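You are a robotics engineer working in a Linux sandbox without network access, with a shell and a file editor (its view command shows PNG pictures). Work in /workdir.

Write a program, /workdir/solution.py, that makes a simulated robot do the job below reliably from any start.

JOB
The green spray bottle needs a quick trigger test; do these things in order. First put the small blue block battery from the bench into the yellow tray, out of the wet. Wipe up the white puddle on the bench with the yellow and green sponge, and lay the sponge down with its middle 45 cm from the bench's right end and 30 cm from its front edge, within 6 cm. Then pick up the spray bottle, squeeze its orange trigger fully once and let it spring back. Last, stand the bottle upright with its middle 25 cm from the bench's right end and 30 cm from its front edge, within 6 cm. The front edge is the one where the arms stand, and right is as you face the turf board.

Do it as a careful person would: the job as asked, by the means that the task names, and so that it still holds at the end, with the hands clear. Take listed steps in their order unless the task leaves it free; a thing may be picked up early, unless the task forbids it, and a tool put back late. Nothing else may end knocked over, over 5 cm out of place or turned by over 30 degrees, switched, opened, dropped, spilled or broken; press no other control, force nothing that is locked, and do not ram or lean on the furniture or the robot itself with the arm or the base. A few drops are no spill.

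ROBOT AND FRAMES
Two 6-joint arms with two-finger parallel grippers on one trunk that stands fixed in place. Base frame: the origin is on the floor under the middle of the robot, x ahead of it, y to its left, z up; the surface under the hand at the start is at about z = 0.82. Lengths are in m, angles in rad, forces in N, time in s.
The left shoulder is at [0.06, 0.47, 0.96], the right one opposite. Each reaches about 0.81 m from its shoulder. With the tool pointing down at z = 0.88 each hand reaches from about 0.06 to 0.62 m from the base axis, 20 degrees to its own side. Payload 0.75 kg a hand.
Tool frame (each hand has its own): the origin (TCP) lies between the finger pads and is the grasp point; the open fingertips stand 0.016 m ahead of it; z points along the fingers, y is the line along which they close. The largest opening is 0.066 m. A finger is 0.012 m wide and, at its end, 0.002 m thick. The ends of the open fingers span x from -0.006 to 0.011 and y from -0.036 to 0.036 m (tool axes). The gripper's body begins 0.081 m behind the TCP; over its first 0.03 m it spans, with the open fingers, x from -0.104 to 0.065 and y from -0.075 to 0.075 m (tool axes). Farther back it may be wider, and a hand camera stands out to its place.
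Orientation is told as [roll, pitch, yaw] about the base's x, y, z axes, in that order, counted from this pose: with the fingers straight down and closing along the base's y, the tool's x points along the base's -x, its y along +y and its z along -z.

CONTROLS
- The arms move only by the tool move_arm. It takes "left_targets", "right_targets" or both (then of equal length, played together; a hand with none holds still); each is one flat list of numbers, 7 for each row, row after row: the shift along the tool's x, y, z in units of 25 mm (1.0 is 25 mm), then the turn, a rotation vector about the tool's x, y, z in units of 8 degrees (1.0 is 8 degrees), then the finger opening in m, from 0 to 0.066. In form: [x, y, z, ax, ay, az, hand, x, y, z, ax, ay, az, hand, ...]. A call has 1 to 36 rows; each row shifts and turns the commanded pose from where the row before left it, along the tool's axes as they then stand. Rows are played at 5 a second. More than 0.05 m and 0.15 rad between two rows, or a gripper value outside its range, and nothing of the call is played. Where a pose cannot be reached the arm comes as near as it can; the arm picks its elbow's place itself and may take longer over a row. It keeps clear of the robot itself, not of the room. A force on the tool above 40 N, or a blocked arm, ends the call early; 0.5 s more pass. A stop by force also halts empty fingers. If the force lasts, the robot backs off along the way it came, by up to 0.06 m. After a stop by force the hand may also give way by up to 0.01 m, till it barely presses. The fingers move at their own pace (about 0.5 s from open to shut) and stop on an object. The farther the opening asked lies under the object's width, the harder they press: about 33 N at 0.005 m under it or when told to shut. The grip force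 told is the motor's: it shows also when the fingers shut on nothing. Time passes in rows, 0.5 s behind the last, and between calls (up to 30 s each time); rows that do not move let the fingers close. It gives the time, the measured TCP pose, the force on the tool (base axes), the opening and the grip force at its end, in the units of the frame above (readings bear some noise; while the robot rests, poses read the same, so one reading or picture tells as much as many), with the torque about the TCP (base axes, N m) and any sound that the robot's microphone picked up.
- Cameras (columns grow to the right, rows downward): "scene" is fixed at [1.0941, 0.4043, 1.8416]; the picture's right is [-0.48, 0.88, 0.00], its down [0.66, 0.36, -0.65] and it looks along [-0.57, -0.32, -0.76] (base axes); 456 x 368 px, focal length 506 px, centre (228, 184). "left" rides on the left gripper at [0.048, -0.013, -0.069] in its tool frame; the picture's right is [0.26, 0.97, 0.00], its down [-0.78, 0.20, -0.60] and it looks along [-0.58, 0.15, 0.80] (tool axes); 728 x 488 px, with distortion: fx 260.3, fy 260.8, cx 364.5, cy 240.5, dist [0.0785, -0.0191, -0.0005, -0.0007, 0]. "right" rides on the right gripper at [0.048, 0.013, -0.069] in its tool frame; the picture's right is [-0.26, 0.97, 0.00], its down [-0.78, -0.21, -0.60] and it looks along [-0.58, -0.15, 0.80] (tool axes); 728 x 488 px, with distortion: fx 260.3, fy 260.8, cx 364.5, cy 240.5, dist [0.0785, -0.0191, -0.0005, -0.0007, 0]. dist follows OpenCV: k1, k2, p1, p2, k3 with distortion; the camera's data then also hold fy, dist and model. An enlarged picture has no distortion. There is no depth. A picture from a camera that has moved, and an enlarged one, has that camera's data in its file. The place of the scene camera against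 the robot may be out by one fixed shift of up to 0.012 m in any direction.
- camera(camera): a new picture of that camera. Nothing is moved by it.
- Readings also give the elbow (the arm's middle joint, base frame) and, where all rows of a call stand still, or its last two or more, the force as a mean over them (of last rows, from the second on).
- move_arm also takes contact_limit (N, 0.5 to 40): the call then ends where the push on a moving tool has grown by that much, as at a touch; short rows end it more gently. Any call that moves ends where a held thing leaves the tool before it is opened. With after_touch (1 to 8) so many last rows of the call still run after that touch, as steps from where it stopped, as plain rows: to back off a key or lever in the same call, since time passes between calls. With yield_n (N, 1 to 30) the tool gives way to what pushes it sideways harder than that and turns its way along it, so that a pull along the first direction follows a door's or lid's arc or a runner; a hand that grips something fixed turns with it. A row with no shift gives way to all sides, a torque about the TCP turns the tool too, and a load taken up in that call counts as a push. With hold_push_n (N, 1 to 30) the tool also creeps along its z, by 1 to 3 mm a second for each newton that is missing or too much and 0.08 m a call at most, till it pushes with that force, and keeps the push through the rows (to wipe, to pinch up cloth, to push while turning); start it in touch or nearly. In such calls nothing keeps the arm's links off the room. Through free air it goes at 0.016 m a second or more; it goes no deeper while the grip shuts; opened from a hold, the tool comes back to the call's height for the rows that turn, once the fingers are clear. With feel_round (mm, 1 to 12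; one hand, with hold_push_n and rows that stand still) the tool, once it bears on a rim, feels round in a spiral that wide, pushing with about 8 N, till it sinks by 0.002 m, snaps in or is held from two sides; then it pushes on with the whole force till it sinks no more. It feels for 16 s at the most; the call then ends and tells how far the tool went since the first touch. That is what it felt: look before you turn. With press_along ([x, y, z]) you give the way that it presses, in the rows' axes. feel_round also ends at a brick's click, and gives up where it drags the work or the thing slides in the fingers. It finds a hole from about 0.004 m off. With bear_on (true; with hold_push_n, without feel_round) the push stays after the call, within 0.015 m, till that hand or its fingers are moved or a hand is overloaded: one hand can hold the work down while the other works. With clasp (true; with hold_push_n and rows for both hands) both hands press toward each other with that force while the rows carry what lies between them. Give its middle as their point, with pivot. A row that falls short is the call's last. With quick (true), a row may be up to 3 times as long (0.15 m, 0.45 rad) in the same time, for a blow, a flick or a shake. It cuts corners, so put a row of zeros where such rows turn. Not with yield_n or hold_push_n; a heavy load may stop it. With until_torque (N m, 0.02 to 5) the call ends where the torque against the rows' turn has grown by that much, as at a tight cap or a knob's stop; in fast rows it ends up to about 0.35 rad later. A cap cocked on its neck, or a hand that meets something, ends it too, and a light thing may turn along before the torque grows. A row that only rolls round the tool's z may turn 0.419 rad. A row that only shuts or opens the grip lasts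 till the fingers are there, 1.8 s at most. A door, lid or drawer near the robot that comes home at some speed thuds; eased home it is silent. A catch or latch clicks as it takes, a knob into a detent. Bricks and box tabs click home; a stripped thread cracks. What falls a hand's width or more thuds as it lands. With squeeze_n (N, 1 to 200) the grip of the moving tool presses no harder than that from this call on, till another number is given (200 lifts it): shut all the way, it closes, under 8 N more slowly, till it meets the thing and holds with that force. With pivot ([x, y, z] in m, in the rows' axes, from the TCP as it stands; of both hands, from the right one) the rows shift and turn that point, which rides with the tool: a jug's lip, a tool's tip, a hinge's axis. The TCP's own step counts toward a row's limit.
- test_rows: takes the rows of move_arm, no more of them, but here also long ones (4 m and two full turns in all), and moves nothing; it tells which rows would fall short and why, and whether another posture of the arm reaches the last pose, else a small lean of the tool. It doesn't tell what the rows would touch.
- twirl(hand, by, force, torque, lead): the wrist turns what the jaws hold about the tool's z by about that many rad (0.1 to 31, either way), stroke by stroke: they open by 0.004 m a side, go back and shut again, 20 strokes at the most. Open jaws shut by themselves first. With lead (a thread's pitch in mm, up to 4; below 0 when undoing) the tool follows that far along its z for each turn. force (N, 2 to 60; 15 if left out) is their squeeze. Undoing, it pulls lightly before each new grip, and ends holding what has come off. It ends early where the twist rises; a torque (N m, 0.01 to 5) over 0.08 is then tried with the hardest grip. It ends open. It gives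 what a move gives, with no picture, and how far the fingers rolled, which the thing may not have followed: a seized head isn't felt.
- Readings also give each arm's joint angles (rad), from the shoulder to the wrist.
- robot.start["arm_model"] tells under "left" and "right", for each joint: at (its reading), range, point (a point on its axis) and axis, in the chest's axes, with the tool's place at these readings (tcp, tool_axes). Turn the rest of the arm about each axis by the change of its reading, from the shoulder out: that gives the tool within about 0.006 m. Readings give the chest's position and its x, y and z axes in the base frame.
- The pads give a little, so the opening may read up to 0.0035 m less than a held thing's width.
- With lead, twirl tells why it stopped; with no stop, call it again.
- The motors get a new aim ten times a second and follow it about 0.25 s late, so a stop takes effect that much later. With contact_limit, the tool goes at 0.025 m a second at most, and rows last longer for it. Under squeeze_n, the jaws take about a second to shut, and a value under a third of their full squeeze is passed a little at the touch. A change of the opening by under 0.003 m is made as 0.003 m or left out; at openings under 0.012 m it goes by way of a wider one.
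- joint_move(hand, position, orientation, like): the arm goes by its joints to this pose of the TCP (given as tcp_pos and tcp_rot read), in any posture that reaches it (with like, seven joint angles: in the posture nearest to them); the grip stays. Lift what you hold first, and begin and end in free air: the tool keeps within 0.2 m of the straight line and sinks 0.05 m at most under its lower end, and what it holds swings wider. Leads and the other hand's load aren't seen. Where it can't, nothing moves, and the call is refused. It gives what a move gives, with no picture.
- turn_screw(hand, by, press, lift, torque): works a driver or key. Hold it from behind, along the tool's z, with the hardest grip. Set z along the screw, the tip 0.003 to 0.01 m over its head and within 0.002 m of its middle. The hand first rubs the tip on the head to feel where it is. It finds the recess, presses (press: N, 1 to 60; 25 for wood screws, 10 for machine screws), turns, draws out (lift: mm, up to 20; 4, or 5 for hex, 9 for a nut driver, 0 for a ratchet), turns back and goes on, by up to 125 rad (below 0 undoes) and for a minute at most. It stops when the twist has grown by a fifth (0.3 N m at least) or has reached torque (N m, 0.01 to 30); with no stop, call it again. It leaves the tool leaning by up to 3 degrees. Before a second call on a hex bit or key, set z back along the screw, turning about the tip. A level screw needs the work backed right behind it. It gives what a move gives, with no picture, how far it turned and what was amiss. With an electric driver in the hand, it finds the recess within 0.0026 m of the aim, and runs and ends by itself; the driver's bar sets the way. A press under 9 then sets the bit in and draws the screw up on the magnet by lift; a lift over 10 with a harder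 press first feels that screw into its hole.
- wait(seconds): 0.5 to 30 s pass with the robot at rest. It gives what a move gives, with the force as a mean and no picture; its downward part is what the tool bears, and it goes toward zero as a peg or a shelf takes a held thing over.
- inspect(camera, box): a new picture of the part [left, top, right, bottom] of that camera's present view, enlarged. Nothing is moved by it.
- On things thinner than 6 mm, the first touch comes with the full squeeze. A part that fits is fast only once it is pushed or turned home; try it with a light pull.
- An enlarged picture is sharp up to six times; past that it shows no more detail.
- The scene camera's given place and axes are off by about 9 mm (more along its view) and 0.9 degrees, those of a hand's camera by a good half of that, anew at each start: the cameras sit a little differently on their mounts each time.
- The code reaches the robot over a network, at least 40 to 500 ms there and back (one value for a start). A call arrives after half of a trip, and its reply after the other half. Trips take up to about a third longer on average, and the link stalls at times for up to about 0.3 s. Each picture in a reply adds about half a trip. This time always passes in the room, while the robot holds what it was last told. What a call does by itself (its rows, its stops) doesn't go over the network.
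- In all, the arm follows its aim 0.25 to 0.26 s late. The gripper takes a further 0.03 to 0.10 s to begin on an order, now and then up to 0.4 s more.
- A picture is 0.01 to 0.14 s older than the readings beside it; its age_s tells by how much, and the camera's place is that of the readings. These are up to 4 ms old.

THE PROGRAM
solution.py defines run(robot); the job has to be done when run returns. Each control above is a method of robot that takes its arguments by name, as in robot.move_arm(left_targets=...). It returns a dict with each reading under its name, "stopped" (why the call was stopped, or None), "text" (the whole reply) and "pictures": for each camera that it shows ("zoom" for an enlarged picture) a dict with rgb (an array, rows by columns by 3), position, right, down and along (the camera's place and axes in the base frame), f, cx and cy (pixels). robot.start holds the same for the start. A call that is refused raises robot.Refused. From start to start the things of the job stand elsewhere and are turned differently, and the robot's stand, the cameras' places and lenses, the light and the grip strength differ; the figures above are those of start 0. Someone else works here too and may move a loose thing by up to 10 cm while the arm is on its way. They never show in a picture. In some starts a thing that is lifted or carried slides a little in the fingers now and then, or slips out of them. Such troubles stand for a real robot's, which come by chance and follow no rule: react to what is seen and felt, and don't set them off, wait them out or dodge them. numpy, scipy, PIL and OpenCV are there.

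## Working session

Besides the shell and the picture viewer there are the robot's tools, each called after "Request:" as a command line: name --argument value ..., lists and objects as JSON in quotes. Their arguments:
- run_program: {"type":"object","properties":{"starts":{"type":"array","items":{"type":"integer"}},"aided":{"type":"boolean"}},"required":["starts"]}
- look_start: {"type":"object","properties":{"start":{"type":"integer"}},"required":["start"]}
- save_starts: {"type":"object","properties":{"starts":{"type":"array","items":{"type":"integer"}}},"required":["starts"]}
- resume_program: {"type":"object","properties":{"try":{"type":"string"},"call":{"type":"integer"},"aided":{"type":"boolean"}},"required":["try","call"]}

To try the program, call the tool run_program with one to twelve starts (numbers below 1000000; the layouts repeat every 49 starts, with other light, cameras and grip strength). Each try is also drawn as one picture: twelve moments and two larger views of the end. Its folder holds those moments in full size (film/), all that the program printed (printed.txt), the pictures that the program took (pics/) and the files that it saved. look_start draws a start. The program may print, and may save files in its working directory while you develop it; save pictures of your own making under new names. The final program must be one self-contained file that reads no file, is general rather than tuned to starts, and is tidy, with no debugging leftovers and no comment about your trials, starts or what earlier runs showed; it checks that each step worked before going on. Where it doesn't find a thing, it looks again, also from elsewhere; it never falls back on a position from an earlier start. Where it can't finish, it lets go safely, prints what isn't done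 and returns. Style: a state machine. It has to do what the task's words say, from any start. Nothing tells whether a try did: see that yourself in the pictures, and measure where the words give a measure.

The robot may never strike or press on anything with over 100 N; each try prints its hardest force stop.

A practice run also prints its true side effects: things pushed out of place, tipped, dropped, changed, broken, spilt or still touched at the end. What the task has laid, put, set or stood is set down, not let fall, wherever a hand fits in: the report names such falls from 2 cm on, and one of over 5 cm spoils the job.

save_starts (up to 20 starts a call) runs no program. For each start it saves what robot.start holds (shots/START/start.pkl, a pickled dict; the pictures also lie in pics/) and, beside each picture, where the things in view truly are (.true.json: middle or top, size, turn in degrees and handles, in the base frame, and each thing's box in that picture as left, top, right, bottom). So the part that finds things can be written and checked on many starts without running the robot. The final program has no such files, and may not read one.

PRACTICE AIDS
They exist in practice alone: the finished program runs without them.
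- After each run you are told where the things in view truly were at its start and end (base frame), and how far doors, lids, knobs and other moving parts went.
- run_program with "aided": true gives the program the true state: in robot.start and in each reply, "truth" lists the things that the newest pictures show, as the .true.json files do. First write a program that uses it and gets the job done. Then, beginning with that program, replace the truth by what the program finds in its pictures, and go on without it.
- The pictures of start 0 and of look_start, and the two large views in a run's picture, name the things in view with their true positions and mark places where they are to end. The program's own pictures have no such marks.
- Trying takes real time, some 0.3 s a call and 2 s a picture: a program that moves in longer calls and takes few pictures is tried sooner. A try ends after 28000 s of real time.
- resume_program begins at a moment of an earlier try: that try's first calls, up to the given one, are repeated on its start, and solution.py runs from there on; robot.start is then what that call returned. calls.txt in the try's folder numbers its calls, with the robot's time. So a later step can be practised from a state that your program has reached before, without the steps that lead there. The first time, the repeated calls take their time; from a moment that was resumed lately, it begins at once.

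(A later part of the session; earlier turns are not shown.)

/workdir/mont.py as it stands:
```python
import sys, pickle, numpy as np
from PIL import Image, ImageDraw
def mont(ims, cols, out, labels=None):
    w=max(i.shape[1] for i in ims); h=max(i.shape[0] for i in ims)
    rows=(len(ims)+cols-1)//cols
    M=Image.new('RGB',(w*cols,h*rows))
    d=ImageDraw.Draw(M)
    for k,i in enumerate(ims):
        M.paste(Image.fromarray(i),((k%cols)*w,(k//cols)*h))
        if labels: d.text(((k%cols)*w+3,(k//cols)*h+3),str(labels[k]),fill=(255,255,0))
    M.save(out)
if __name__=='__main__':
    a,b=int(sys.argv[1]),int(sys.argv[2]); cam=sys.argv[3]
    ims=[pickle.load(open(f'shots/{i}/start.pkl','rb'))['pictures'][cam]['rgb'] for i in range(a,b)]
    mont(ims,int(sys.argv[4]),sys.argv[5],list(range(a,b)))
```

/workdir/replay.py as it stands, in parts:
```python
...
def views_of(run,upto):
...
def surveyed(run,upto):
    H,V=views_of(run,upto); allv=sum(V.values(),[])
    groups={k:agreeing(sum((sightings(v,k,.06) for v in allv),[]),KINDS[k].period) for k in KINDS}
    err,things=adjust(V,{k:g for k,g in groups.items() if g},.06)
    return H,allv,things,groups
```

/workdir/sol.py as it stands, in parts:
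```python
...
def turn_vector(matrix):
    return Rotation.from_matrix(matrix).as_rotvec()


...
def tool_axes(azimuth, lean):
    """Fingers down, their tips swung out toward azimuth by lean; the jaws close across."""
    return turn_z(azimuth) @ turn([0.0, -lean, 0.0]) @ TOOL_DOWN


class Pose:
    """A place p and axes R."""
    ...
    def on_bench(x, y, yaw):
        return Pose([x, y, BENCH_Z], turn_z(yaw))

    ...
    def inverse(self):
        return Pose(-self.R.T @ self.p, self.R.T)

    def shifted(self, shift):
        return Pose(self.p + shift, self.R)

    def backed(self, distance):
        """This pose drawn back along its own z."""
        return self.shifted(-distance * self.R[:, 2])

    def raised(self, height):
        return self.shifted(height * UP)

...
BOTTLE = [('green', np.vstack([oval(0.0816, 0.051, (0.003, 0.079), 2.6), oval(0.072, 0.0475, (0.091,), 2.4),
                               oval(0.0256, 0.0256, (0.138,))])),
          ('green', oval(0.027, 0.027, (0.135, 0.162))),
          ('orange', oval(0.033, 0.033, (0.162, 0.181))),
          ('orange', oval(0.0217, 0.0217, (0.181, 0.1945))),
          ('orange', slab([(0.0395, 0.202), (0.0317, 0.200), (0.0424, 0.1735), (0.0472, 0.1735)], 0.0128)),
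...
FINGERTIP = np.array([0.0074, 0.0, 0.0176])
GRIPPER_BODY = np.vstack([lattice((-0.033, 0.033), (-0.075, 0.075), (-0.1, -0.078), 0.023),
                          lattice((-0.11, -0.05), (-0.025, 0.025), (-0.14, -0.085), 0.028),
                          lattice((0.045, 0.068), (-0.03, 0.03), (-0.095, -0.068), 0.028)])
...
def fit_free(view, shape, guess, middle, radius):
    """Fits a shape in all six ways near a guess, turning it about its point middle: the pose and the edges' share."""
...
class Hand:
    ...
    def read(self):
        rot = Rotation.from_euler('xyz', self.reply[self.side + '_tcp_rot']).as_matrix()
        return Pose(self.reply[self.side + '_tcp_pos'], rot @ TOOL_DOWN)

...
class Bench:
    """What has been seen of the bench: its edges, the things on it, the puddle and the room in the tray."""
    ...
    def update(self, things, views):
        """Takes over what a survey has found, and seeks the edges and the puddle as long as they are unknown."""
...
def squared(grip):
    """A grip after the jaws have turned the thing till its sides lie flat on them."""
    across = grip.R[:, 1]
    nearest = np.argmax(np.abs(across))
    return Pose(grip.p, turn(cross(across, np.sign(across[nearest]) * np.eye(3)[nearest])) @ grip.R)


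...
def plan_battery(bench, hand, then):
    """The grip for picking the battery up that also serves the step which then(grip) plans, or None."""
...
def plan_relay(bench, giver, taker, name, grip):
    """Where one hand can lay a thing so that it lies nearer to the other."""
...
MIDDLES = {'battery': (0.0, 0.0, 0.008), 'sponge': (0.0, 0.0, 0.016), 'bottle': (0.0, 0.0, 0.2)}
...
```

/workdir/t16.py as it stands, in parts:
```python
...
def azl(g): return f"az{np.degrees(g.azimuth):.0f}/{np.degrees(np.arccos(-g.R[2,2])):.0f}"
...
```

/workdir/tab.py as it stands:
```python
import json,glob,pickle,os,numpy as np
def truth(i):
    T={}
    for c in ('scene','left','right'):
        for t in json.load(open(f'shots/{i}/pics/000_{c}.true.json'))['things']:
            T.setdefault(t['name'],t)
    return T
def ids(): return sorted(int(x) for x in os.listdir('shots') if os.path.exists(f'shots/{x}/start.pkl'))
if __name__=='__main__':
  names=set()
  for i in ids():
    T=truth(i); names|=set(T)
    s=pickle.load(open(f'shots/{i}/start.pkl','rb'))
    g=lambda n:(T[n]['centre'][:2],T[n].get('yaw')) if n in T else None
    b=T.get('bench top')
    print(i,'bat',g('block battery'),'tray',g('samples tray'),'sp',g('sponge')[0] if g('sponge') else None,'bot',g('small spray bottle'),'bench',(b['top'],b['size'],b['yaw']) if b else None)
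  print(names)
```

View /workdir/runs/023_start135/film.png

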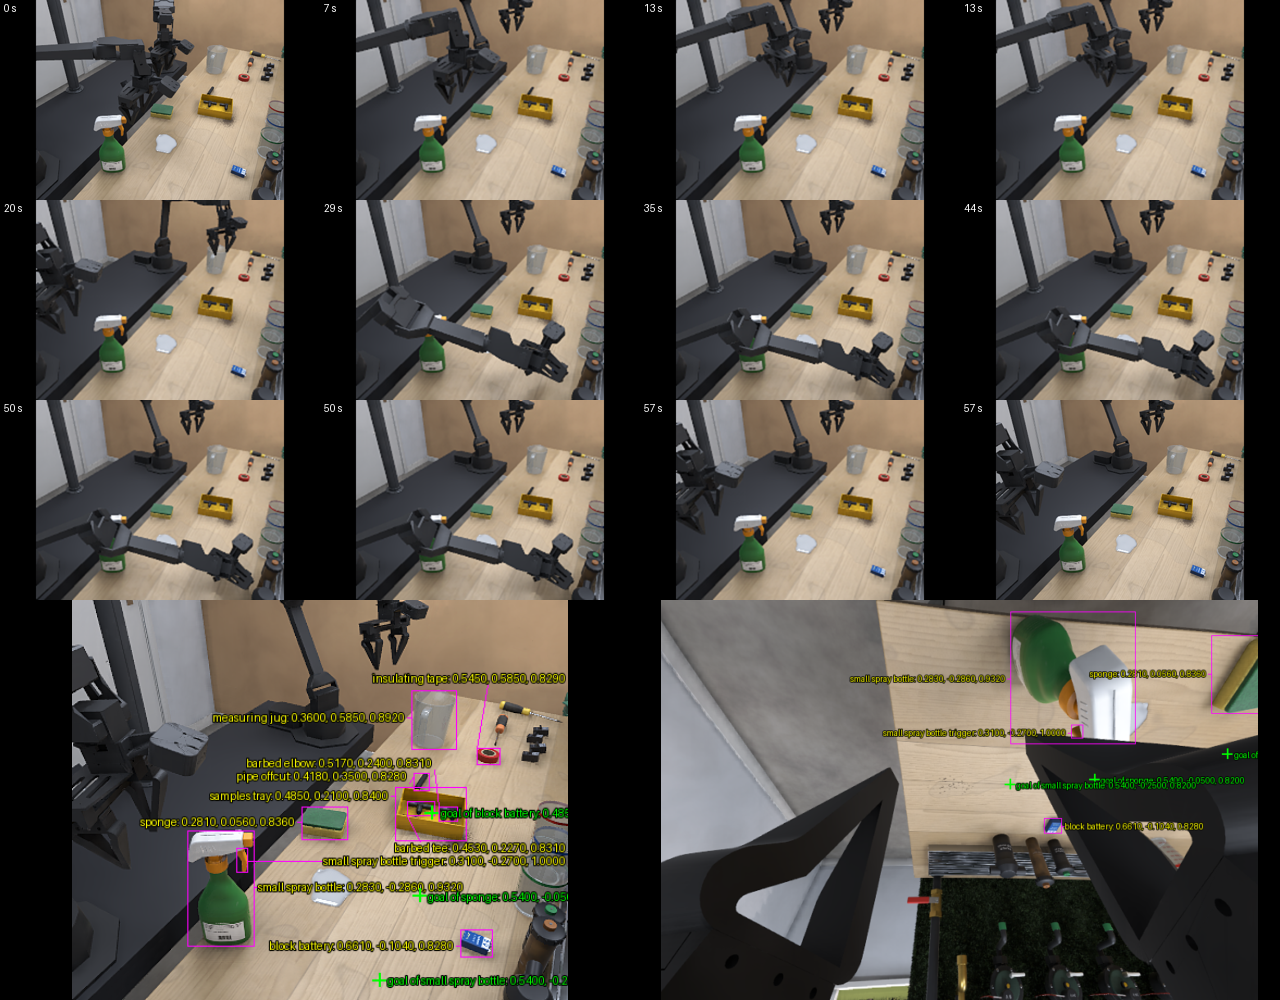

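```bash
cd /workdir && cat replay.py rec.py; sed -n 1,60p t16.py
```

```text
from dev import *
from rec import load
class Replay:
    """hands back the recorded replies"""
    Refused=RuntimeError
    def __init__(s,L): s.L=L; s.start=L[0][2]; s.n=0
    def camera(s,camera): return s.L[s.n][2]
def views_of(run,upto):
    L=load(run); R=Replay(L); H={h:Hand(R,h) for h in('left','right')}; V={H['right']:[],H['left']:[]}
    for n,(name,kw,rep) in enumerate(L[:upto+1]):
        R.n=n
        if name in('move_arm','joint_move'):
            for h in H.values(): h.reply=rep
        elif name=='camera' and kw['camera']!='scene':
            h=H[kw['camera']]; V[h].append(h.look()); V[h][-1].n=n
    return H,V
def surveyed(run,upto):
    H,V=views_of(run,upto); allv=sum(V.values(),[])
    groups={k:agreeing(sum((sightings(v,k,.06) for v in allv),[]),KINDS[k].period) for k in KINDS}
    err,things=adjust(V,{k:g for k,g in groups.items() if g},.06)
    return H,allv,things,groups
import pickle, cv2, numpy as np
def load(run):
    L=pickle.load(open(f'runs/{run}/rec.pkl','rb'))
    for _,_,rep in L:
        for p in rep['pictures'].values(): p['rgb']=cv2.imdecode(p['rgb'],1)
    return L
from dev import *
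from multiprocessing import Pool
PUD=pickle.load(open('puddles.pkl','rb'))
class Fake:
    def __init__(s,i): s.start=start(i)
def azl(g): return f"az{np.degrees(g.azimuth):.0f}/{np.degrees(np.arccos(-g.R[2,2])):.0f}"
def setup(i):
    P,f,r=layout(i); b=Bench(); b.things=P
    if f is None: f,r={17:(.24,-.45),18:(.19,-.45),24:(.24,-.45),36:(.19,-.4),40:(.24,-.35)}[i]
    b.front,b.right=f,r
    b.wet=PUD[0][2]-PUD[0][2].mean(0)+[f+.14,r+.40,BENCH_Z]
    R=Fake(i); L,R=Hand(R,'left'),Hand(R,'right'); L.twin,R.twin=R,L
    return b,L,R
def tray_room(b,i):
    T=truth(i); g=b.things['tray'](TRAY_GRID); bl=[]
    for n,t in T.items():
        if n.startswith('barbed'):
            s=np.array(t['size'])/2; bl.append(block(Pose(t['centre'],turn_z(np.radians(t['yaw']))),-s*[1,.7,1],s*[1,.7,1]))
    taken=distance(g.reshape(-1,3),bl).reshape(g.shape[:2])<0 if bl else np.zeros(g.shape[:2],bool)
    b.tray_room=.002*cv2.distanceTransform((~taken).astype('u1'),cv2.DIST_L2,5)
def story(b,L,R):
    o=[]; T=b.things
    def aside():
        c=plan_bottle(b,R,lambda g:plan_aside(b,R,g),range(-24,25,8))
        if not c: o.append('ASIDE-NONE'); return False
        o.append(f'aside {c.cost:.0f} {azl(c.result)} s{R.linkage.stretch(T["bottle"]*c.result):.2f}'); T['bottle']=plan_aside(b,R,c.result).result; return True
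    for k in range(4):
        h,c=L,plan_battery(b,L,lambda g:plan_tray(b,L,g))
        if c is None or c.cost>RELAY_COST:
            r=plan_battery(b,R,lambda g:plan_relay(b,R,L,'battery',g))
            if r and (c is None or r.cost+RELAY_COST<c.cost): h,c=R,r
        if c is None:
            if not aside(): break
            continue
        o.append(f'bat{h.side[0].upper()} {c.cost:.0f} {azl(c.result)} s{h.linkage.stretch(T["battery"]*c.result):.2f}')
        if h is L: break
        T['battery']=plan_relay(b,R,L,'battery',c.result).result; o.append(str(T['battery'].p[:2].round(2)))
    else: o.append('BAT-FAIL')
    del T['battery']
    def later(g):
        l=plan_goal(b,L,'sponge',g); return l and both(l,plan_strokes(b,L,g))
    for k in range(2):
        c=plan_sponge(b,L,later)
        if c or not aside(): break
    if c:
        g=c.result[-1]; w=plan_strokes(b,L,g); l=plan_goal(b,L,'sponge',g); T['sponge']=l.result
        o.append(f'| sp {c.cost:.0f} {azl(g)} w{w.cost:.0f} s{max(L.linkage.stretch(p*g) for p in w.result):.2f} l{l.cost:.0f}')
    else: o.append('| SP-NONE')
    def serves(g):
        s=plan_goal(b,R,'bottle',g); return s and both(s,plan_squeeze(b,R,L,g))
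    for k in range(3):
        c=plan_bottle(b,R,serves)
        if c or not aside(): break
    o.append(f'| bot {c.cost:.0f} {azl(c.result)} s{R.linkage.stretch(T["bottle"]*c.result):.2f}' if c else '| BOT-NONE')
    return ' '.join(o)
def one(i):
    b,L,R=setup(i); tray_room(b,i); t0=time.process_time()
    return f'{i:2d} '+story(b,L,R)+f' {time.process_time()-t0:.0f}s'
if __name__=='__main__':
    with Pool(2) as p:
```

```bash
cd /workdir && cat src/30_vision.py
```

```text
# ---------------------------------------------------------------- pictures

WOOD_RGB = np.array([205.0, 178.0, 140.0], np.float32)


def ramp(value, zero, one):
    return np.clip((value - zero) / (one - zero), 0.0, 1.0)


class View:
    """One picture without distortion, as maps that tell how well each pixel fits each colour."""

    def __init__(self, picture, wood=None):
        rgb = np.ascontiguousarray(picture['rgb'])
        self.height, self.width = rgb.shape[:2]
        self.focal = np.array([picture['f'], picture.get('fy', picture['f'])], float)
        self.centre = np.array([picture['cx'], picture['cy']], float) - 0.5
        self.seen = np.ones(rgb.shape[:2], np.uint8)
        if picture.get('dist') is not None:
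            K = np.array([[self.focal[0], 0, self.centre[0]], [0, self.focal[1], self.centre[1]], [0, 0, 1]])
            maps = cv2.initUndistortRectifyMap(K, np.array(picture['dist'], float), None, K,
                                               (self.width, self.height), cv2.CV_32FC1)
            rgb = cv2.remap(rgb, *maps, cv2.INTER_LINEAR, borderMode=cv2.BORDER_REPLICATE)
            self.seen = cv2.remap(self.seen, *maps, cv2.INTER_NEAREST)
        axes = np.column_stack([picture['right'], picture['down'], picture['along']])
        self.tool = Pose(picture['position'], Rotation.from_matrix(axes).as_matrix())
        self.mount = WORLD
        self.rgb = cv2.GaussianBlur(rgb.astype(np.float32), (0, 0), 0.7)
        self.wood = self._wood_colour(wood)
        self.colour = self._colour_maps()

    @property
    def camera(self):
        return self.tool * self.mount

    def _wood_colour(self, known):
        """The bench's colour in this picture, which sets the white balance."""
        colours = self.rgb[::4, ::4] + 1
        if known is None:
            pixels = np.dstack(np.meshgrid(np.arange(0, self.width, 4), np.arange(0, self.height, 4)))
            x, y = self.on_level(pixels, BENCH_Z)[..., :2].transpose(2, 0, 1)
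            tint = np.log(colours / WOOD_RGB)
            like = (x > 0.3) & (x < 0.6) & (y > -0.28) & (y < 0.6) & (np.ptp(tint, axis=2) < 0.3)
        else:
            tint = np.log(colours / known)
            like = np.ptp(tint, axis=2) < 0.1
        like &= np.abs(tint[..., 1]) < 0.6
        if like.mean() < 0.02:
            return WOOD_RGB if known is None else known
        return np.median(colours[like], axis=0)

    def _colour_maps(self):
        balanced = self.rgb * (WOOD_RGB / self.wood)
        r, g, b = cv2.split(balanced + 8)
        red, blue, light = np.log(r / g), np.log(b / g), balanced.max(axis=2) / WOOD_RGB[0]
        glare = ramp(self.rgb.min(axis=2), 235, 250)
        lit = ramp(light, 0.08, 0.16)
        warm = ramp(blue, -0.36, -0.56) * ramp(red, -0.15, 0.0) * lit
        grey = np.maximum(ramp(blue, -0.17, -0.08) * ramp(red, -0.22, -0.1), glare)
        dark = ramp(light, 0.55, 0.25)
        return {'green': ramp(red, -0.03, -0.3) * ramp(blue, -0.03, -0.15) * lit,
                'yellow': warm,
                'orange': warm * ramp(red + 0.1 * blue, 0.0, 0.12),
                'white': grey * ramp(light, 0.35, 0.6),
                'blue': ramp(blue, 0.06, 0.2) * ramp(red, -0.05, -0.2) * lit,
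                'print': np.maximum(ramp(blue, -0.17, -0.06), glare),
                'dark': dark,
                'wood': (1 - ramp(np.abs(blue + 0.24), 0.07, 0.13)) * (1 - ramp(np.abs(red - 0.14), 0.06, 0.12))
                * ramp(light, 0.3, 0.45)}

    def pixels(self, points):
        """Where points given in the camera's frame show."""
        return points[..., :2] / np.maximum(points[..., 2:], 0.004) * self.focal + self.centre

    def project(self, points):
        return self.pixels(self.camera.inverse()(points))

    def on_level(self, pixels, z):
        """The points at height z that show at these pixels."""
        flat = (np.asarray(pixels, float) - self.centre) / self.focal
        rays = np.concatenate([flat, np.ones_like(flat[..., :1])], axis=-1) @ self.camera.R.T
        return self.camera.p + rays * ((z - self.camera.p[2]) / np.minimum(rays[..., 2:], -0.02))

    def outlines(self, shape, relative):
        """(colour, corners, pixels) of each part's outline, the farthest part first."""
        found = []
        for colour, corners in shape:
            points = relative(corners)
            if points[:, 2].max() > 0.01:
                pixels = np.clip(self.pixels(points), -8000, 8000)
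                hull = cv2.convexHull(pixels.astype(np.float32), returnPoints=False)[:, 0]
                found.append((-np.linalg.norm(points.mean(axis=0)), colour, corners[hull], pixels[hull]))
        return [part[1:] for part in sorted(found, key=lambda part: part[0])]

    def cover(self, shape, relative, grow=0):
        """Mask of the pixels that a shape covers."""
        mask = np.zeros((self.height, self.width), np.uint8)
        for _, _, pixels in self.outlines(shape, relative):
            fill(mask, pixels, 1)
        return cv2.dilate(mask, np.ones((2 * grow + 1,) * 2, np.uint8)) if grow else mask

    def hide(self, shape, relative, grow):
        self.seen = self.seen & (1 - self.cover(shape, relative, grow))


def fill(image, pixels, value):
    cv2.fillConvexPoly(image, np.round(pixels * 8).astype(np.int32), value, shift=3)


def sample(image, pixels, nearest=False):
    grid = np.ascontiguousarray(np.atleast_3d(pixels).reshape(len(pixels), -1, 2), np.float32)
    values = cv2.remap(image, grid, None, cv2.INTER_NEAREST if nearest else cv2.INTER_LINEAR)
    return values.reshape(pixels.shape[:-1] + image.shape[2:])


def outline_points(view, shape, relative):
    """Points along the edges at which a shape's colour ends: (colour, points, pixels, outward normals)."""
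    parts = view.outlines(shape, relative)
    number = {colour: k + 1 for k, colour in enumerate(dict.fromkeys(colour for colour, _ in shape))}
    labels = np.zeros((view.height, view.width), np.uint8)
    for colour, _, pixels in parts:
        fill(labels, pixels, number[colour])
    for colour, corners, pixels in parts:
        sides = np.roll(pixels, -1, axis=0) - pixels
        lengths = np.linalg.norm(sides, axis=1) + 1e-9
        ends = np.cumsum(lengths)
        along = np.arange(1.0, ends[-1], max(3.0, ends[-1] / 400))
        if not len(along):
            continue
        side = np.searchsorted(ends, along)
        share = 1 - (ends[side] - along) / lengths[side]
        points = corners[side] + share[:, None] * (np.roll(corners, -1, axis=0) - corners)[side]
        normals = sides[side][:, ::-1] * [1, -1] / lengths[side, None]
        at = view.pixels(relative(points))
        keep = ((sample(labels, at - 1.5 * normals, True) == number[colour])
                & (sample(labels, at + 2.5 * normals, True) != number[colour])
                & (sample(view.seen, at + 3 * normals, True) > 0) & (sample(view.seen, at - 3 * normals, True) > 0))
        if keep.any():
            yield colour, points[keep], at[keep], normals[keep]


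def match_edges(view, shape, relative, reach):
    """Seeks each outline point's edge in the picture within reach pixels: points, normals, targets, found."""
    steps = np.arange(-reach - 3, reach + 4)
    matches = []
    for colour, points, at, normals in outline_points(view, shape, relative):
        line = at[:, None] + steps[None, :, None] * normals[:, None]
        profile, seen = sample(view.colour[colour], line), sample(view.seen, line, True)
        n = len(steps) - 6
        drop = sum(profile[:, k:k + n] - profile[:, 6 - k:6 - k + n] for k in range(3)) / 3
        drop = drop * seen[:, :n] * seen[:, 6:]
        best = np.argmax(drop * (1 - 0.3 * np.abs(steps[3:-3]) / reach), axis=1)
        rough = at + steps[3:-3][best, None] * normals
        across = sample(view.rgb, rough[:, None] + np.arange(-3, 4)[None, :, None] * normals[:, None])
        contrast = (across[:, 0] - across[:, -1])[:, None]
        falls = np.maximum(-(np.diff(across, axis=1) * contrast).sum(axis=2), 0) ** 2 + 1e-9
        offset = falls @ np.arange(-2.5, 3) / falls.sum(axis=1)
        matches.append((points, normals, rough + offset[:, None] * normals, drop[np.arange(len(best)), best] > 0.3))
    if not matches:
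        return np.zeros((0, 3)), np.zeros((0, 2)), np.zeros((0, 2)), np.zeros(0, bool)
    return tuple(np.concatenate(column) for column in zip(*matches))


def misses(view, relative, points, normals, targets):
    return ((view.pixels(relative(points)) - targets) * normals).sum(axis=1)


def improve(matches, values, spread, widths):
    """One robust least-squares step for numbers that are expected within spread of zero.

    Each match is (view, edges, which, place): place() makes the shape's pose in that camera's frame
    from the numbers with the indices in which.
    """
    all_slopes, all_misses = [], []
    for view, edges, which, place in matches:
        own = values[which]
        tried = np.array([misses(view, place(own + nudge), *edges)
                          for nudge in np.vstack([0 * own, 1e-5 * np.eye(len(own))])])
        all_slopes.append(np.zeros((tried.shape[1], len(values))))
        all_slopes[-1][:, which] = (tried[1:] - tried[0]).T / 1e-5
        all_misses.append(tried[0])
    slopes, miss = np.vstack(all_slopes), np.concatenate(all_misses)
    step = np.zeros(len(values))
    for width in widths:
        weights = 0.3 / (1 + ((miss + slopes @ step) / max(width, 1.0)) ** 2) ** 2 / max(1.0, widths[-1]) ** 2
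        normal = slopes.T @ (slopes * weights[:, None]) + np.diag(spread ** -2)
        step = -np.linalg.solve(normal, slopes.T @ (weights * miss) + values / spread ** 2)
    return values + step


Fit = namedtuple('Fit', 'values share edges')


def fit_edges(view, shape, place, spread, reaches=(20, 14, 10, 6, 4, 4)):
    """Fits the numbers of place() so that a shape's outline lies on the picture's edges.

    Gives the numbers, the share of the visible outline that then lies on edges, and those edges.
    """
    values = np.zeros(len(spread))
    for reach in reaches:
        *edges, found = match_edges(view, shape, place(values), reach)
        values = improve([(view, [column[found] for column in edges], np.arange(len(values)), place)],
                         values, np.array(spread), reach * np.array([0.6, 0.4, 0.25, 0.25]))
    *edges, found = match_edges(view, shape, place(values), 4)
    good = found & (np.abs(misses(view, place(values), *edges)) < 2.5)
    return Fit(values, float(good.sum() / max(len(good), 1)), [column[good] for column in edges])


def overlap(view, shape, relative):
    """How well the picture has a shape's colours where the shape would show, and how much of it is in view."""
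    parts = view.outlines(shape, relative)
    labels = np.zeros((view.height, view.width), np.uint8)
    for k, (_, _, pixels) in enumerate(parts):
        fill(labels, pixels, k + 1)
    shown = labels * view.seen
    if shown.sum() == 0:
        return 0.0, 0.0
    area = max(np.count_nonzero(labels), max(cv2.contourArea(pixels.astype(np.float32)) for _, _, pixels in parts))
    agree = sum(view.colour[colour][shown == k + 1].sum() for k, (colour, _, _) in enumerate(parts))
    return float(agree / np.count_nonzero(shown)), float(np.count_nonzero(shown) / area)


def slide(view, shape, poses, anchor, radius):
    """Slides each pose's outline over the picture, by up to radius at the anchor point.

    Gives (score, pose, the pixel to which the anchor went) for each, the best first.
    """
    relative = view.camera.inverse()
    depth = relative(anchor)[2]
    placed = [view.outlines(shape, relative * pose) for pose in poses]
    if depth < 0.03 or not all(placed):
        return []
    middle = view.project(anchor)
    pixels = np.vstack([part[2] for parts in placed for part in parts])
    low, high = np.maximum(pixels.min(axis=0), middle - 400), np.minimum(pixels.max(axis=0), middle + 400)
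    scale = min(1.0, 80 / (high - low).max())
    margin = int(min(radius / depth, 1.0) * view.focal[0] * scale) + 1
    size = np.ceil((high - low) * scale).astype(int) + 1
    crop = np.array([[scale, 0, margin - low[0] * scale], [0, scale, margin - low[1] * scale]])
    votes = {colour: cv2.warpAffine((2 * view.colour[colour] - 1) * view.seen * (3 if colour == 'orange' else 1),
                                    crop, tuple(size + 2 * margin))
             for colour in dict(shape)}
    found = []
    for pose, parts in zip(poses, placed):
        labels = np.zeros(size[::-1], np.uint8)
        for colour, _, outline in parts:
            fill(labels, (outline - low) * scale, list(votes).index(colour) + 1)
        score = sum(cv2.matchTemplate(vote, (labels == k + 1).astype(np.float32), cv2.TM_CCORR)
                    for k, vote in enumerate(votes.values()))
        _, best, _, at = cv2.minMaxLoc(score)
        if best > 0:
            found.append((best, pose, middle + (np.array(at) - margin) / scale))
    return sorted(found, key=lambda item: -item[0])


def search_bench(view, shape, spot, radius, yaws):
    """The two poses on the bench near a spot at which a shape best covers its colours."""
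    level = BENCH_Z + 0.7 * max(corners[:, 2].max() for _, corners in shape)
    chosen = []
    for _, pose, pixel in slide(view, shape, [Pose.on_bench(spot[0], spot[1], yaw) for yaw in yaws],
                                np.array([spot[0], spot[1], level]), radius):
        if len(chosen) < 2 and all(abs(wrap(pose.yaw - other.yaw)) > 0.6 for other in chosen):
            chosen.append(Pose.on_bench(*view.on_level(pixel, level)[:2], pose.yaw))
    return chosen


# The pose of a thing on the bench in one view, and what that tells about the height and tilt of the hand.
Sighting = namedtuple('Sighting', 'view pose correction edges score')


def sight(view, name, spot, radius, yaws, tilt):
    """The best fit of a thing that stands on the bench near a spot, or None; tilt is the doubt in the hand's."""
    shape, best = KINDS[name].shape, None
    for pose in search_bench(view, shape, spot, radius, yaws):
        def place(values, pose=pose):
            return (nudged(view.tool, np.r_[0, 0, values[3:], 0]) * view.mount).inverse() * pose.moved(values)

        fit = fit_edges(view, shape, place, [0.02, 0.02, 0.3, 0.005, tilt, tilt])
        agree, shown = overlap(view, shape, place(fit.values))
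        score = fit.share ** 2 * agree * np.sqrt(shown * len(fit.edges[0]))
        if (fit.share > 0.55 and agree > 0.55 and shown > 0.25 and len(fit.edges[0]) > 10
                and abs(fit.values[3]) < 0.02 and (best is None or score > best.score)):
            best = Sighting(view, pose.moved(fit.values), np.r_[0, 0, fit.values[3:], 0], fit.edges, score)
    return best


def sightings(view, name, tilt):
    """Every place in a view at which a patch of a thing's colour fits that thing, the best first."""
    kind, found = KINDS[name], []
    mask = cv2.morphologyEx((view.colour[kind.colour] > 0.5).astype(np.uint8) & view.seen, cv2.MORPH_CLOSE,
                            np.ones((5, 5), np.uint8))
    _, _, stats, middles = cv2.connectedComponentsWithStats(mask)
    for area, middle in zip(stats[1:, cv2.CC_STAT_AREA], middles[1:]):
        spot = view.on_level(middle, BENCH_Z + kind.height)
        size = np.sqrt(area) * view.camera.inverse()(spot)[2] / view.focal[0]
        if area > 12 and 0.35 < size / kind.size < 2.2 and 0.12 < spot[0] < 0.8 and -0.6 < spot[1] < 0.65:
            found.append(sight(view, name, spot, 0.7 * kind.size, np.arange(0, kind.period, np.pi / 12), tilt))
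    return sorted(filter(None, found), key=lambda sighting: -sighting.score)


def agreeing(found, period):
    """The strongest group of sightings that show a thing at one place and turn, the best first."""
    found = sorted(found, key=lambda sighting: -sighting.score)
    groups = [[lead] + [other for other in found if other.view is not lead.view
                        and np.linalg.norm(other.pose.p - lead.pose.p) < 0.06
                        and abs(wrap(other.pose.yaw - lead.pose.yaw, period)) < 0.35] for lead in found]
    return max(groups, key=lambda group: sum(sighting.score for sighting in group), default=[])


def adjust(views, groups, tilt):
    """Fits the errors of both hands and the poses of the things to all sightings at once.

    views holds each hand's views and groups each thing's sightings. The views are corrected;
    the result is each hand's error and each thing's pose.
    """
    spread, matches = [], []

    def unknowns(*spreads):
        spread.extend(spreads)
        return list(range(len(spread) - len(spreads), len(spread)))

    of_hand = {hand: unknowns(0.004, 0.004, 0.006, tilt, tilt, tilt) for hand in views}
    of_view = {view: of_hand[hand] + unknowns(0.002, 0.002, 0.003, 0.012, 0.012, 0.012)
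               for hand in views for view in views[hand]}
    of_thing = {name: unknowns(0.05, 0.05, 0.3) for name in groups}
    for name, group in groups.items():
        lead = group[0].pose
        for view, pose, _, edges, _ in group:
            twin = lead.moved([0, 0, pose.yaw - lead.yaw - wrap(pose.yaw - lead.yaw, KINDS[name].period)])

            def place(values, view=view, twin=twin):
                return (nudged(view.tool, values[:6] + values[6:12]) * view.mount).inverse() * twin.moved(values[12:])

            matches.append((view, edges, of_view[view] + of_thing[name], place))
    values = np.zeros(len(spread))
    for width in (40, 15, 6, 3, 2) if matches else ():
        values = improve(matches, values, np.array(spread), [width] * 2)
    for view, which in of_view.items():
        view.tool = nudged(view.tool, values[which[:6]] + values[which[6:]])
    return ({hand: values[which] for hand, which in of_hand.items()},
            {name: groups[name][0].pose.moved(values[which]) for name, which in of_thing.items()})


def fit_free(view, shape, guess, middle, radius):
    """Fits a shape in all six ways near a guess, turning it about its point middle: the pose and the edges' share."""
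    anchors, fits = [guess(middle)], []
    depth = view.camera.inverse()(anchors[0])[2]
    for _, _, pixel in slide(view, shape, [guess], anchors[0], radius):
        anchors.append(view.camera(np.append((pixel - view.centre) / view.focal, 1) * depth))
    for anchor in anchors:
        def pose(values, anchor=anchor):
            return nudged(Pose(anchor, guess.R), values) * Pose(-np.array(middle), np.eye(3))

        fit = fit_edges(view, shape, lambda values: view.camera.inverse() * pose(values), [0.008] * 3 + [0.06] * 3)
        fits.append((pose(fit.values), fit.share))
    return max(fits, key=lambda fit: fit[1])


def colour_at(views, colour, points, things):
    """How well points have a colour, as the views show that see them past the things, and how well they are seen."""
    total, weight = np.zeros(points.shape[:-1]), np.zeros(points.shape[:-1])
    for view in views:
        clear = view.seen
        for name, pose in things.items():
            clear = clear & (1 - view.cover(KINDS[name].shape, view.camera.inverse() * pose, 5))
        local = view.camera.inverse()(points)
        pixels = np.clip(view.pixels(local), -1e4, 1e4)
        steepness = (view.camera.p[2] - points[..., 2]) / np.linalg.norm(local, axis=-1)
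        sharpness = sample(clear, pixels, True) * (local[..., 2] > 0.03) * np.clip(steepness, 0, 1) ** 3
        total += sharpness * sample(view.colour[colour], pixels)
        weight += sharpness
    return total / (weight + 1e-9), weight


def level_grid(x, y, step, z=BENCH_Z):
    xs, ys = np.meshgrid(np.arange(*x, step), np.arange(*y, step), indexing='ij')
    return np.dstack([xs, ys, np.full_like(xs, z)])


def wood_begins(wood, weight, places):
    """The place along the first axis at which the bench's wood begins, or None."""
    seen = weight > 0.1
    profile = ((2 * wood - 1) * seen).sum(axis=1) / (seen.sum(axis=1) + 5)
    steps = np.correlate(profile, np.repeat([-1.0, 1.0], 8) / 16, 'valid')
    best = int(np.argmax(steps))
    return float(places[best + 7:best + 9].mean()) if steps[best] > 0.55 else None
```

```bash
cd /workdir && cat > t34.py <<'E'
from t16 import *
from replay import *
H,allv,things,groups=surveyed('023_start135',14)
L,R=H['left'],H['right']; L.twin,R.twin=R,L
b=Bench(); b.update(things,allv)
R.error=np.r_[.0008,-.0012,-.0048,np.radians([-2.3,-2.1,3.8])]
b.things['battery']=Pose.on_bench(.668,-.107,np.radians(-2.5))
c=plan_battery(b,R,lambda g:plan_relay(b,R,L,'battery',g)); g=c.result; print(c.cost,azl(g),g.p)
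r=plan_relay(b,R,L,'battery',g); print(r.cost,r.result.p)
del b.things['battery']
for dz in (0,-.001,-.002,-.004):
    r=plan_relay(b,R,L,'battery',g.raised(dz)); print(dz,r and r.cost, (g.raised(dz)(GRIPPER_BODY))[:,2].min())
for lean in range(30,60,5):
    ax=tool_axes(0,np.radians(lean)); z=.004-(ax@FINGERTIP)[2]; print(lean,(GRIPPER_BODY@ax.T)[:,2].min()+z)
E
python3 t34.py
```

```text
186.2597316096519 az66/50 [-0.0028 -0.0062  0.021 ]
19.939254446449613 [0.458 0.03  0.82 ]
0 19.939254446449613 0.012600326136157705
-0.001 None 0.011600326136157704
-0.002 None 0.010600326136157707
-0.004 None 0.008600326136157705
30 0.047831774563947965
35 0.03936068294826431
40 0.030620475183980245
45 0.021677669529663702
50 0.012600326136157705
55 0.003457529067736647
```

```bash
cd /workdir && cat > t35.py <<'E'
import glob,re
for d in sorted(glob.glob('runs/0*')):
    try: lines=open(d+'/log.txt').read().split('\n')
    except: continue
    t0=None;prev=None;what=''
    for l in lines:
        if ' plan' in l and l.split()[0] in('battery','sponge','bottle'): what=l.split()[0]
        m=re.match(r'\s+#(\d+) ([\d.]+) ([lr]) (\d+) .*\[([-\d., ]+)\] F .* w ([\d.]+) ([\d.]+)',l)
        if not m: continue
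        t,w,f=float(m[2]),float(m[6]),float(m[7])
        if f>3 and w>.01 and t0 is None: t0=t
        if ('left the tool' in l and (w<.01 or f<1.5)) or (t0 and (w<.01 or (f<1 and 0.04<w<.046))):
            print(d[5:],what,'#'+m[1],'held %.1f'%(t-(t0 or t)),m[5],w,f); t0=None
        if w>.06 and f<2: t0=None
E
python3 t35.py; ls runs | wc -l; grep -h "in hand" runs/02[0-3]*/log.txt | awk '{print}' | python3 -c "
import sys,re,numpy as np
for l in sys.stdin:
    v=[float(x) for x in re.findall(r'-?\d+\.?\d*(?:e-?\d+)?',l)]
    if 'bottle' in l and (v[0]<.6 or np.linalg.norm(v[1:4])>5 or np.linalg.norm(v[4:7])>6): print(l.strip())
"
```

```text
011_start4  #13 held 2.2 0.3281, 0.1376, 0.9056 0.019 0.1
011_start4  #43 held 2.3 0.322, 0.1565, 0.8987 0.0296 0.0
011_start4  #58 held 2.2 0.3034, 0.1499, 0.9095 0.0125 0.1
019_start10 battery #45 held 2.2 0.3382, 0.0866, 0.8663 0.0 19.2
020_start34 bottle #146 held 0.0 0.3834, -0.1679, 1.0533 0.0 24.7
020_start7 sponge #57 held 2.8 0.3664, 0.2008, 0.8749 0.043 0.3
021_start114 battery #27 held 7.4 0.532, 0.2187, 0.9514 0.0 23.2
021_start117 battery #25 held 2.2 0.6056, 0.0862, 0.863 0.0 25.8
021_start118 sponge #414 held 3.0 0.5393, -0.0309, 0.8962 0.043 0.1
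022_start132 battery #27 held 4.4 0.6108, 0.1626, 0.8823 0.0 24.1
022_start132 bottle #137 held 5.7 0.4607, -0.2435, 1.0424 0.0 23.0
72
in hand bottle 0.866 [13.6 -0.2 12. ] [ 0.106  0.09  -0.152]
in hand bottle 0.895 [3.5 0.1 7.2] [ 0.4 -1.1 -0.2]
in hand bottle 0.263 [-0.6 15.7 -2.4] [-2.7 -1.2 -4.1]
in hand bottle 0.268 [-1.6 14.8 -0.5] [-2.   1.2 -4.4]
in hand bottle 0.254 [-1.7 14.6 -0.2] [-2.   0.9 -4.5]
in hand bottle 0.274 [ 0.2 16.7 -5.3] [-2.  -4.  -0.7]
in hand bottle 0.508 [-0.849 -0.077 -0.675] [-0.227  0.434 -0.182]
in hand bottle 0.736 [ 8.9  1.3 14.3] [ 0.016 -0.285  0.119]
in hand bottle 0.537 [-0.7  1.1  0.4] [-0.461  0.515  0.231]
in hand bottle 0.806 [-2.4 -0.3 11. ] [-0.5 -2.1  0.1]
in hand bottle 0.644 [6.1 0.6 1.3] [-2.4  1.9  2.9]
in hand bottle 0.705 [ 1.7 -0.   6.6] [ 0.5 -1.2  1.2]
in hand bottle 0.776 [2.  0.2 5.4] [ 0.335  0.171 -0.27 ]
in hand bottle 0.111 [-0.2  2.2 -1.2] [ 0.9 -2.5  1.7]
in hand bottle 0.968 [12.7  0.1 12.1] [ 0.124 -0.075 -0.508]
in hand bottle 0.964 [ 3.2 -0.4  4. ] [-0.685 -0.316  0.418]
in hand bottle 0.791 [3.2 0.  5.3] [-0.146 -0.931 -0.13 ]
in hand bottle 0.727 [2.5 0.  6.8] [-0.3 -3.5 -0.6]
in hand bottle 0.713 [18.4  0.9 14.5] [ 1.8 -1.  -1.9]
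```

```bash
cd /workdir && cat > t36.py <<'E'
import glob,re,numpy as np,sys
for d in sorted(glob.glob('runs/02[0-9]*')):
    try: lines=open(d+'/log.txt').read().split('\n')
    except: continue
    o=[];flag=False
    for l in lines:
        if l.startswith('bottle plan'): o.append('|'+''.join(l.split()[3:]))
        if l.startswith('in hand'):
            v=[float(x) for x in re.findall(r'-?\d+\.?\d*(?:e-?\d+)?',l)]
            n=l.split()[2]
            if n=='sponge': continue
            s=np.linalg.norm(v[1:4]); flag|=(s>5 or v[0]<.5)
            o.append(f"{n[:2]}{s:.0f}"+('?' if v[0]<.5 else ''))
        if 'SETBACK' in l: o.append('!'+l.split()[1]); flag=True
    if flag: print(d[5:],' '.join(o)[:230])
E
python3 t36.py
```

```text
020_start13 |az-0ln30 bo1 bo0 ba3 ba0 ba1 ba0 |az-0ln30 bo18 bo0 bo1
020_start14 ba1 ba1 ba2 ba0 !pick_sponge !pick_sponge |az-0ln30 bo1 bo8 bo0
020_start34 ba4? ba4? |az156ln40 bo16? bo15? bo15? !squeeze_trigger bo18? |az180ln10 bo2 bo0 !stand_bottle bo0 |az-0ln40 bo2 bo1
020_start7 ba17? ba2 !pick_sponge |az-0ln0 bo1 bo0 !stand_bottle bo1 |az-0ln40 bo2 bo0
021_start107 ba0 ba0 |az-0ln10 bo2 bo1 !stand_bottle bo1 |az-0ln40 bo1 bo1
021_start109 ba1 ba0 |az180ln20 bo17 bo0 !stand_bottle bo4 |az180ln40 bo1 bo1
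021_start114 ba2 !stow_battery ba2 ba2 |az-0ln40 bo1 bo1 bo0
021_start116 ba7 ba1 |az-0ln30 !pick_bottle |az-0ln30 bo1 bo0 bo0
021_start117 !pick_battery !pick_battery ba1 ba1 |az-0ln30 bo2 bo0 bo0
021_start118 ba2 ba1 !pick_battery ba2 ba0 !lay_sponge !lay_sponge !lay_sponge !pick_sponge !lay_sponge !lay_sponge !pick_sponge !pick_sponge !lay_sponge
021_start119 ba1 ba1 !lay_sponge !recover |az-0ln40 bo3 bo3 bo0
021_start120 !pick_battery ba10 ba0 |az-0ln20 bo1 bo1 bo0
022_start124 ba1 ba1 |az180ln10 bo2 bo0 bo11 |az-0ln40 bo2 bo0
022_start125 ba6 ba1 |az-0ln30 bo1 bo1 bo1
022_start126 ba6 ba1 |az180ln20 bo1 bo6 bo7
022_start129 ba4 !stow_battery ba0 ba1 ba1 |az-0ln30 bo1 bo0 bo0
022_start130 ba2 ba0 |az180ln20 bo1 bo6 bo0
022_start131 ba3 ba1 !pick_sponge |az-0ln30 bo1 bo0 bo0
022_start132 ba3 !stow_battery ba3 ba2 |az156ln40 bo3? !put_bottle_aside |az-0ln40 !pick_bottle |az-0ln40 !pick_bottle |az-0ln40 !pick_bottle |az-0ln40 !pick_bottle |az-0ln40 !pick_bottle |az-0ln40 !pick_bottle |az-0ln40 !pick_bottle |az-0ln40
023_start133 !pick_battery ba3 ba2 ba1 ba1 |az-0ln40 bo18 bo5 bo1
023_start135 ba2 !hand_on !put_by !put_by !put_by !put_by !put_by !put_by !put_by !put_by !put_by !put_by
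023_start137 ba5 ba0 |az180ln20 bo1 bo0 bo6 |az180ln40 bo2 bo4
023_start140 ba4 ba0 ba2 ba0 |az180ln20 bo2 bo1 bo7
023_start142 ba3 ba0 |az-0ln30 bo2 bo23 bo5
```

```bash
cd /workdir && cat dev.py | head -40; cat > t37.py <<'E'
from replay import *
import sys
def test(run,n,az,ln):
    H,V=views_of(run,n); h=H['right']; v=V[h][-1]; assert v.n==n
    g0=squared(Pose([0,0,.207],tool_axes(np.radians(az),np.radians(ln))).backed(.008))
    best=None
    for dx,dz in product((0,-.012,.012),(0,.012,.024)):
        g=g0.shifted([dx,0,dz]); p,s=fit_free(v,BOTTLE,h.pose*g.inverse(),MIDDLES['bottle'],.015)
        gg=p.inverse()*h.pose
        print(run,dx,dz,round(s,2),(1000*(gg.p-g0.p)).round(1),np.degrees(turn_vector(gg.R@g0.R.T)).round(1))
test('022_start132',136,156,40)
E
python3 t37.py; grep -n -B1 "in hand bottle" runs/020_start34/log.txt | head -8
```

```text
import pickle, json, os, sys, time, numpy as np, cv2
import sol
from sol import *
from mont import mont
from tab import truth, ids
np.set_printoptions(precision=4,suppress=True,linewidth=170)
def start(i): return pickle.load(open(f'shots/{i}/start.pkl','rb'))
def tcp(r,h): return Pose(r[h+'_tcp_pos'],Rotation.from_euler('xyz',r[h+'_tcp_rot']).as_matrix()@TOOL_DOWN)
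def draw(im,view,shape,rel,col=(255,0,255),k=1):
    for _,_,at,_ in outline_points(view,shape,rel):
        for u,v in at:
            x,y=int(round((u+.5)*k-.5)),int(round((v+.5)*k-.5))
            if 0<=y<im.shape[0] and 0<=x<im.shape[1]: im[y:y+(1 if k<2 else 2),x:x+(1 if k<2 else 2)]=col
def img(view,k=1,gamma=1):
    im=(255*(np.clip(view.rgb,0,255)/255)**gamma).astype('u1')
    return cv2.resize(im,None,fx=k,fy=k,interpolation=cv2.INTER_CUBIC) if k!=1 else im
def true_poses(T):
    P={}
    for n,k in (('block battery','battery'),('samples tray','tray'),('sponge','sponge'),('small spray bottle','bottle')):
        if n not in T: continue
        t=T[n]; x,y=t['centre'][:2]
        if k=='sponge':
            c=np.array(t['corners'])[:,:2]; e=[c[1]-c[0]+c[2]-c[3],c[2]-c[1]+c[3]-c[0]]; e=max(e,key=np.linalg.norm); yaw=np.arctan2(e[1],e[0])
        else: yaw=np.radians(t['yaw']+{'battery':90,'tray':0,'bottle':180}[k])
        if k=='bottle': x,y=np.array([x,y])-0.0095*heading(yaw)[:2]
        P[k]=Pose.on_bench(x,y,yaw)
    return P
SH={'battery':BATTERY,'tray':TRAY,'sponge':SPONGE,'bottle':BOTTLE}
def calib(v,tool,opening=OPEN):
    m=tool.inverse()*v.camera
    pl=lambda x: Pose(m.p+x[:3],turn(x[3:])@m.R).inverse()
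    sh=fingers(opening)[::2]
    x,sc,n=fit_edges(v,sh,pl,[.005]*3+[.006]*3,(30,20,12,6,4,4))
    return pl(x).inverse(),sc
def true_tool(v,tool,mount,P,opening=OPEN,x0=None):
    """arm error from the true things"""
    v.hide(fingers(opening),mount.inverse(),3)
    shape=[(c,P[k](pts)) for k in P for c,pts in SH[k]]
    pl=lambda x:(Pose(tool.p+x[:3],turn(x[3:])@tool.R)*mount).inverse()
    x,sc,n=fit_edges(v,shape,pl,[.008]*3+[.06]*3,(35,30,25,20,12,8,6,4,4),x0)
022_start132 0 0 0.2 [-13.6   1.9  -6.7] [1.5 0.4 3.1]
022_start132 0 0.012 0.78 [ 5.2  2.1 24.1] [ 1.4 -1.   0.8]
022_start132 0 0.024 0.78 [ 5.2  2.1 24.1] [ 1.4 -1.   0.8]
022_start132 -0.012 0 0.24 [-12.6   3.8   0.5] [0.1 3.1 1.4]
022_start132 -0.012 0.012 0.45 [-1.   2.9 18.3] [ 0.7 -2.2  1. ]
022_start132 -0.012 0.024 0.77 [ 5.2  2.1 24.1] [ 1.4 -1.   0.8]
022_start132 0.012 0 0.27 [4.4 4.5 6.6] [-0.5  0.9  2.6]
022_start132 0.012 0.012 0.78 [ 5.2  2.1 24.1] [ 1.4 -1.   0.8]
022_start132 0.012 0.024 0.78 [ 5.2  2.1 24.1] [ 1.4 -1.   0.8]
150-  #108 camera {'camera': 'right'}
151:in hand bottle 0.263 [-0.6 15.7 -2.4] [-2.7 -1.2 -4.1]
--
154-  #111 camera {'camera': 'right'}
155:in hand bottle 0.268 [-1.6 14.8 -0.5] [-2.   1.2 -4.4]
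--
180-  #132 camera {'camera': 'right'}
181:in hand bottle 0.254 [-1.7 14.6 -0.2] [-2.   0.9 -4.5]
```

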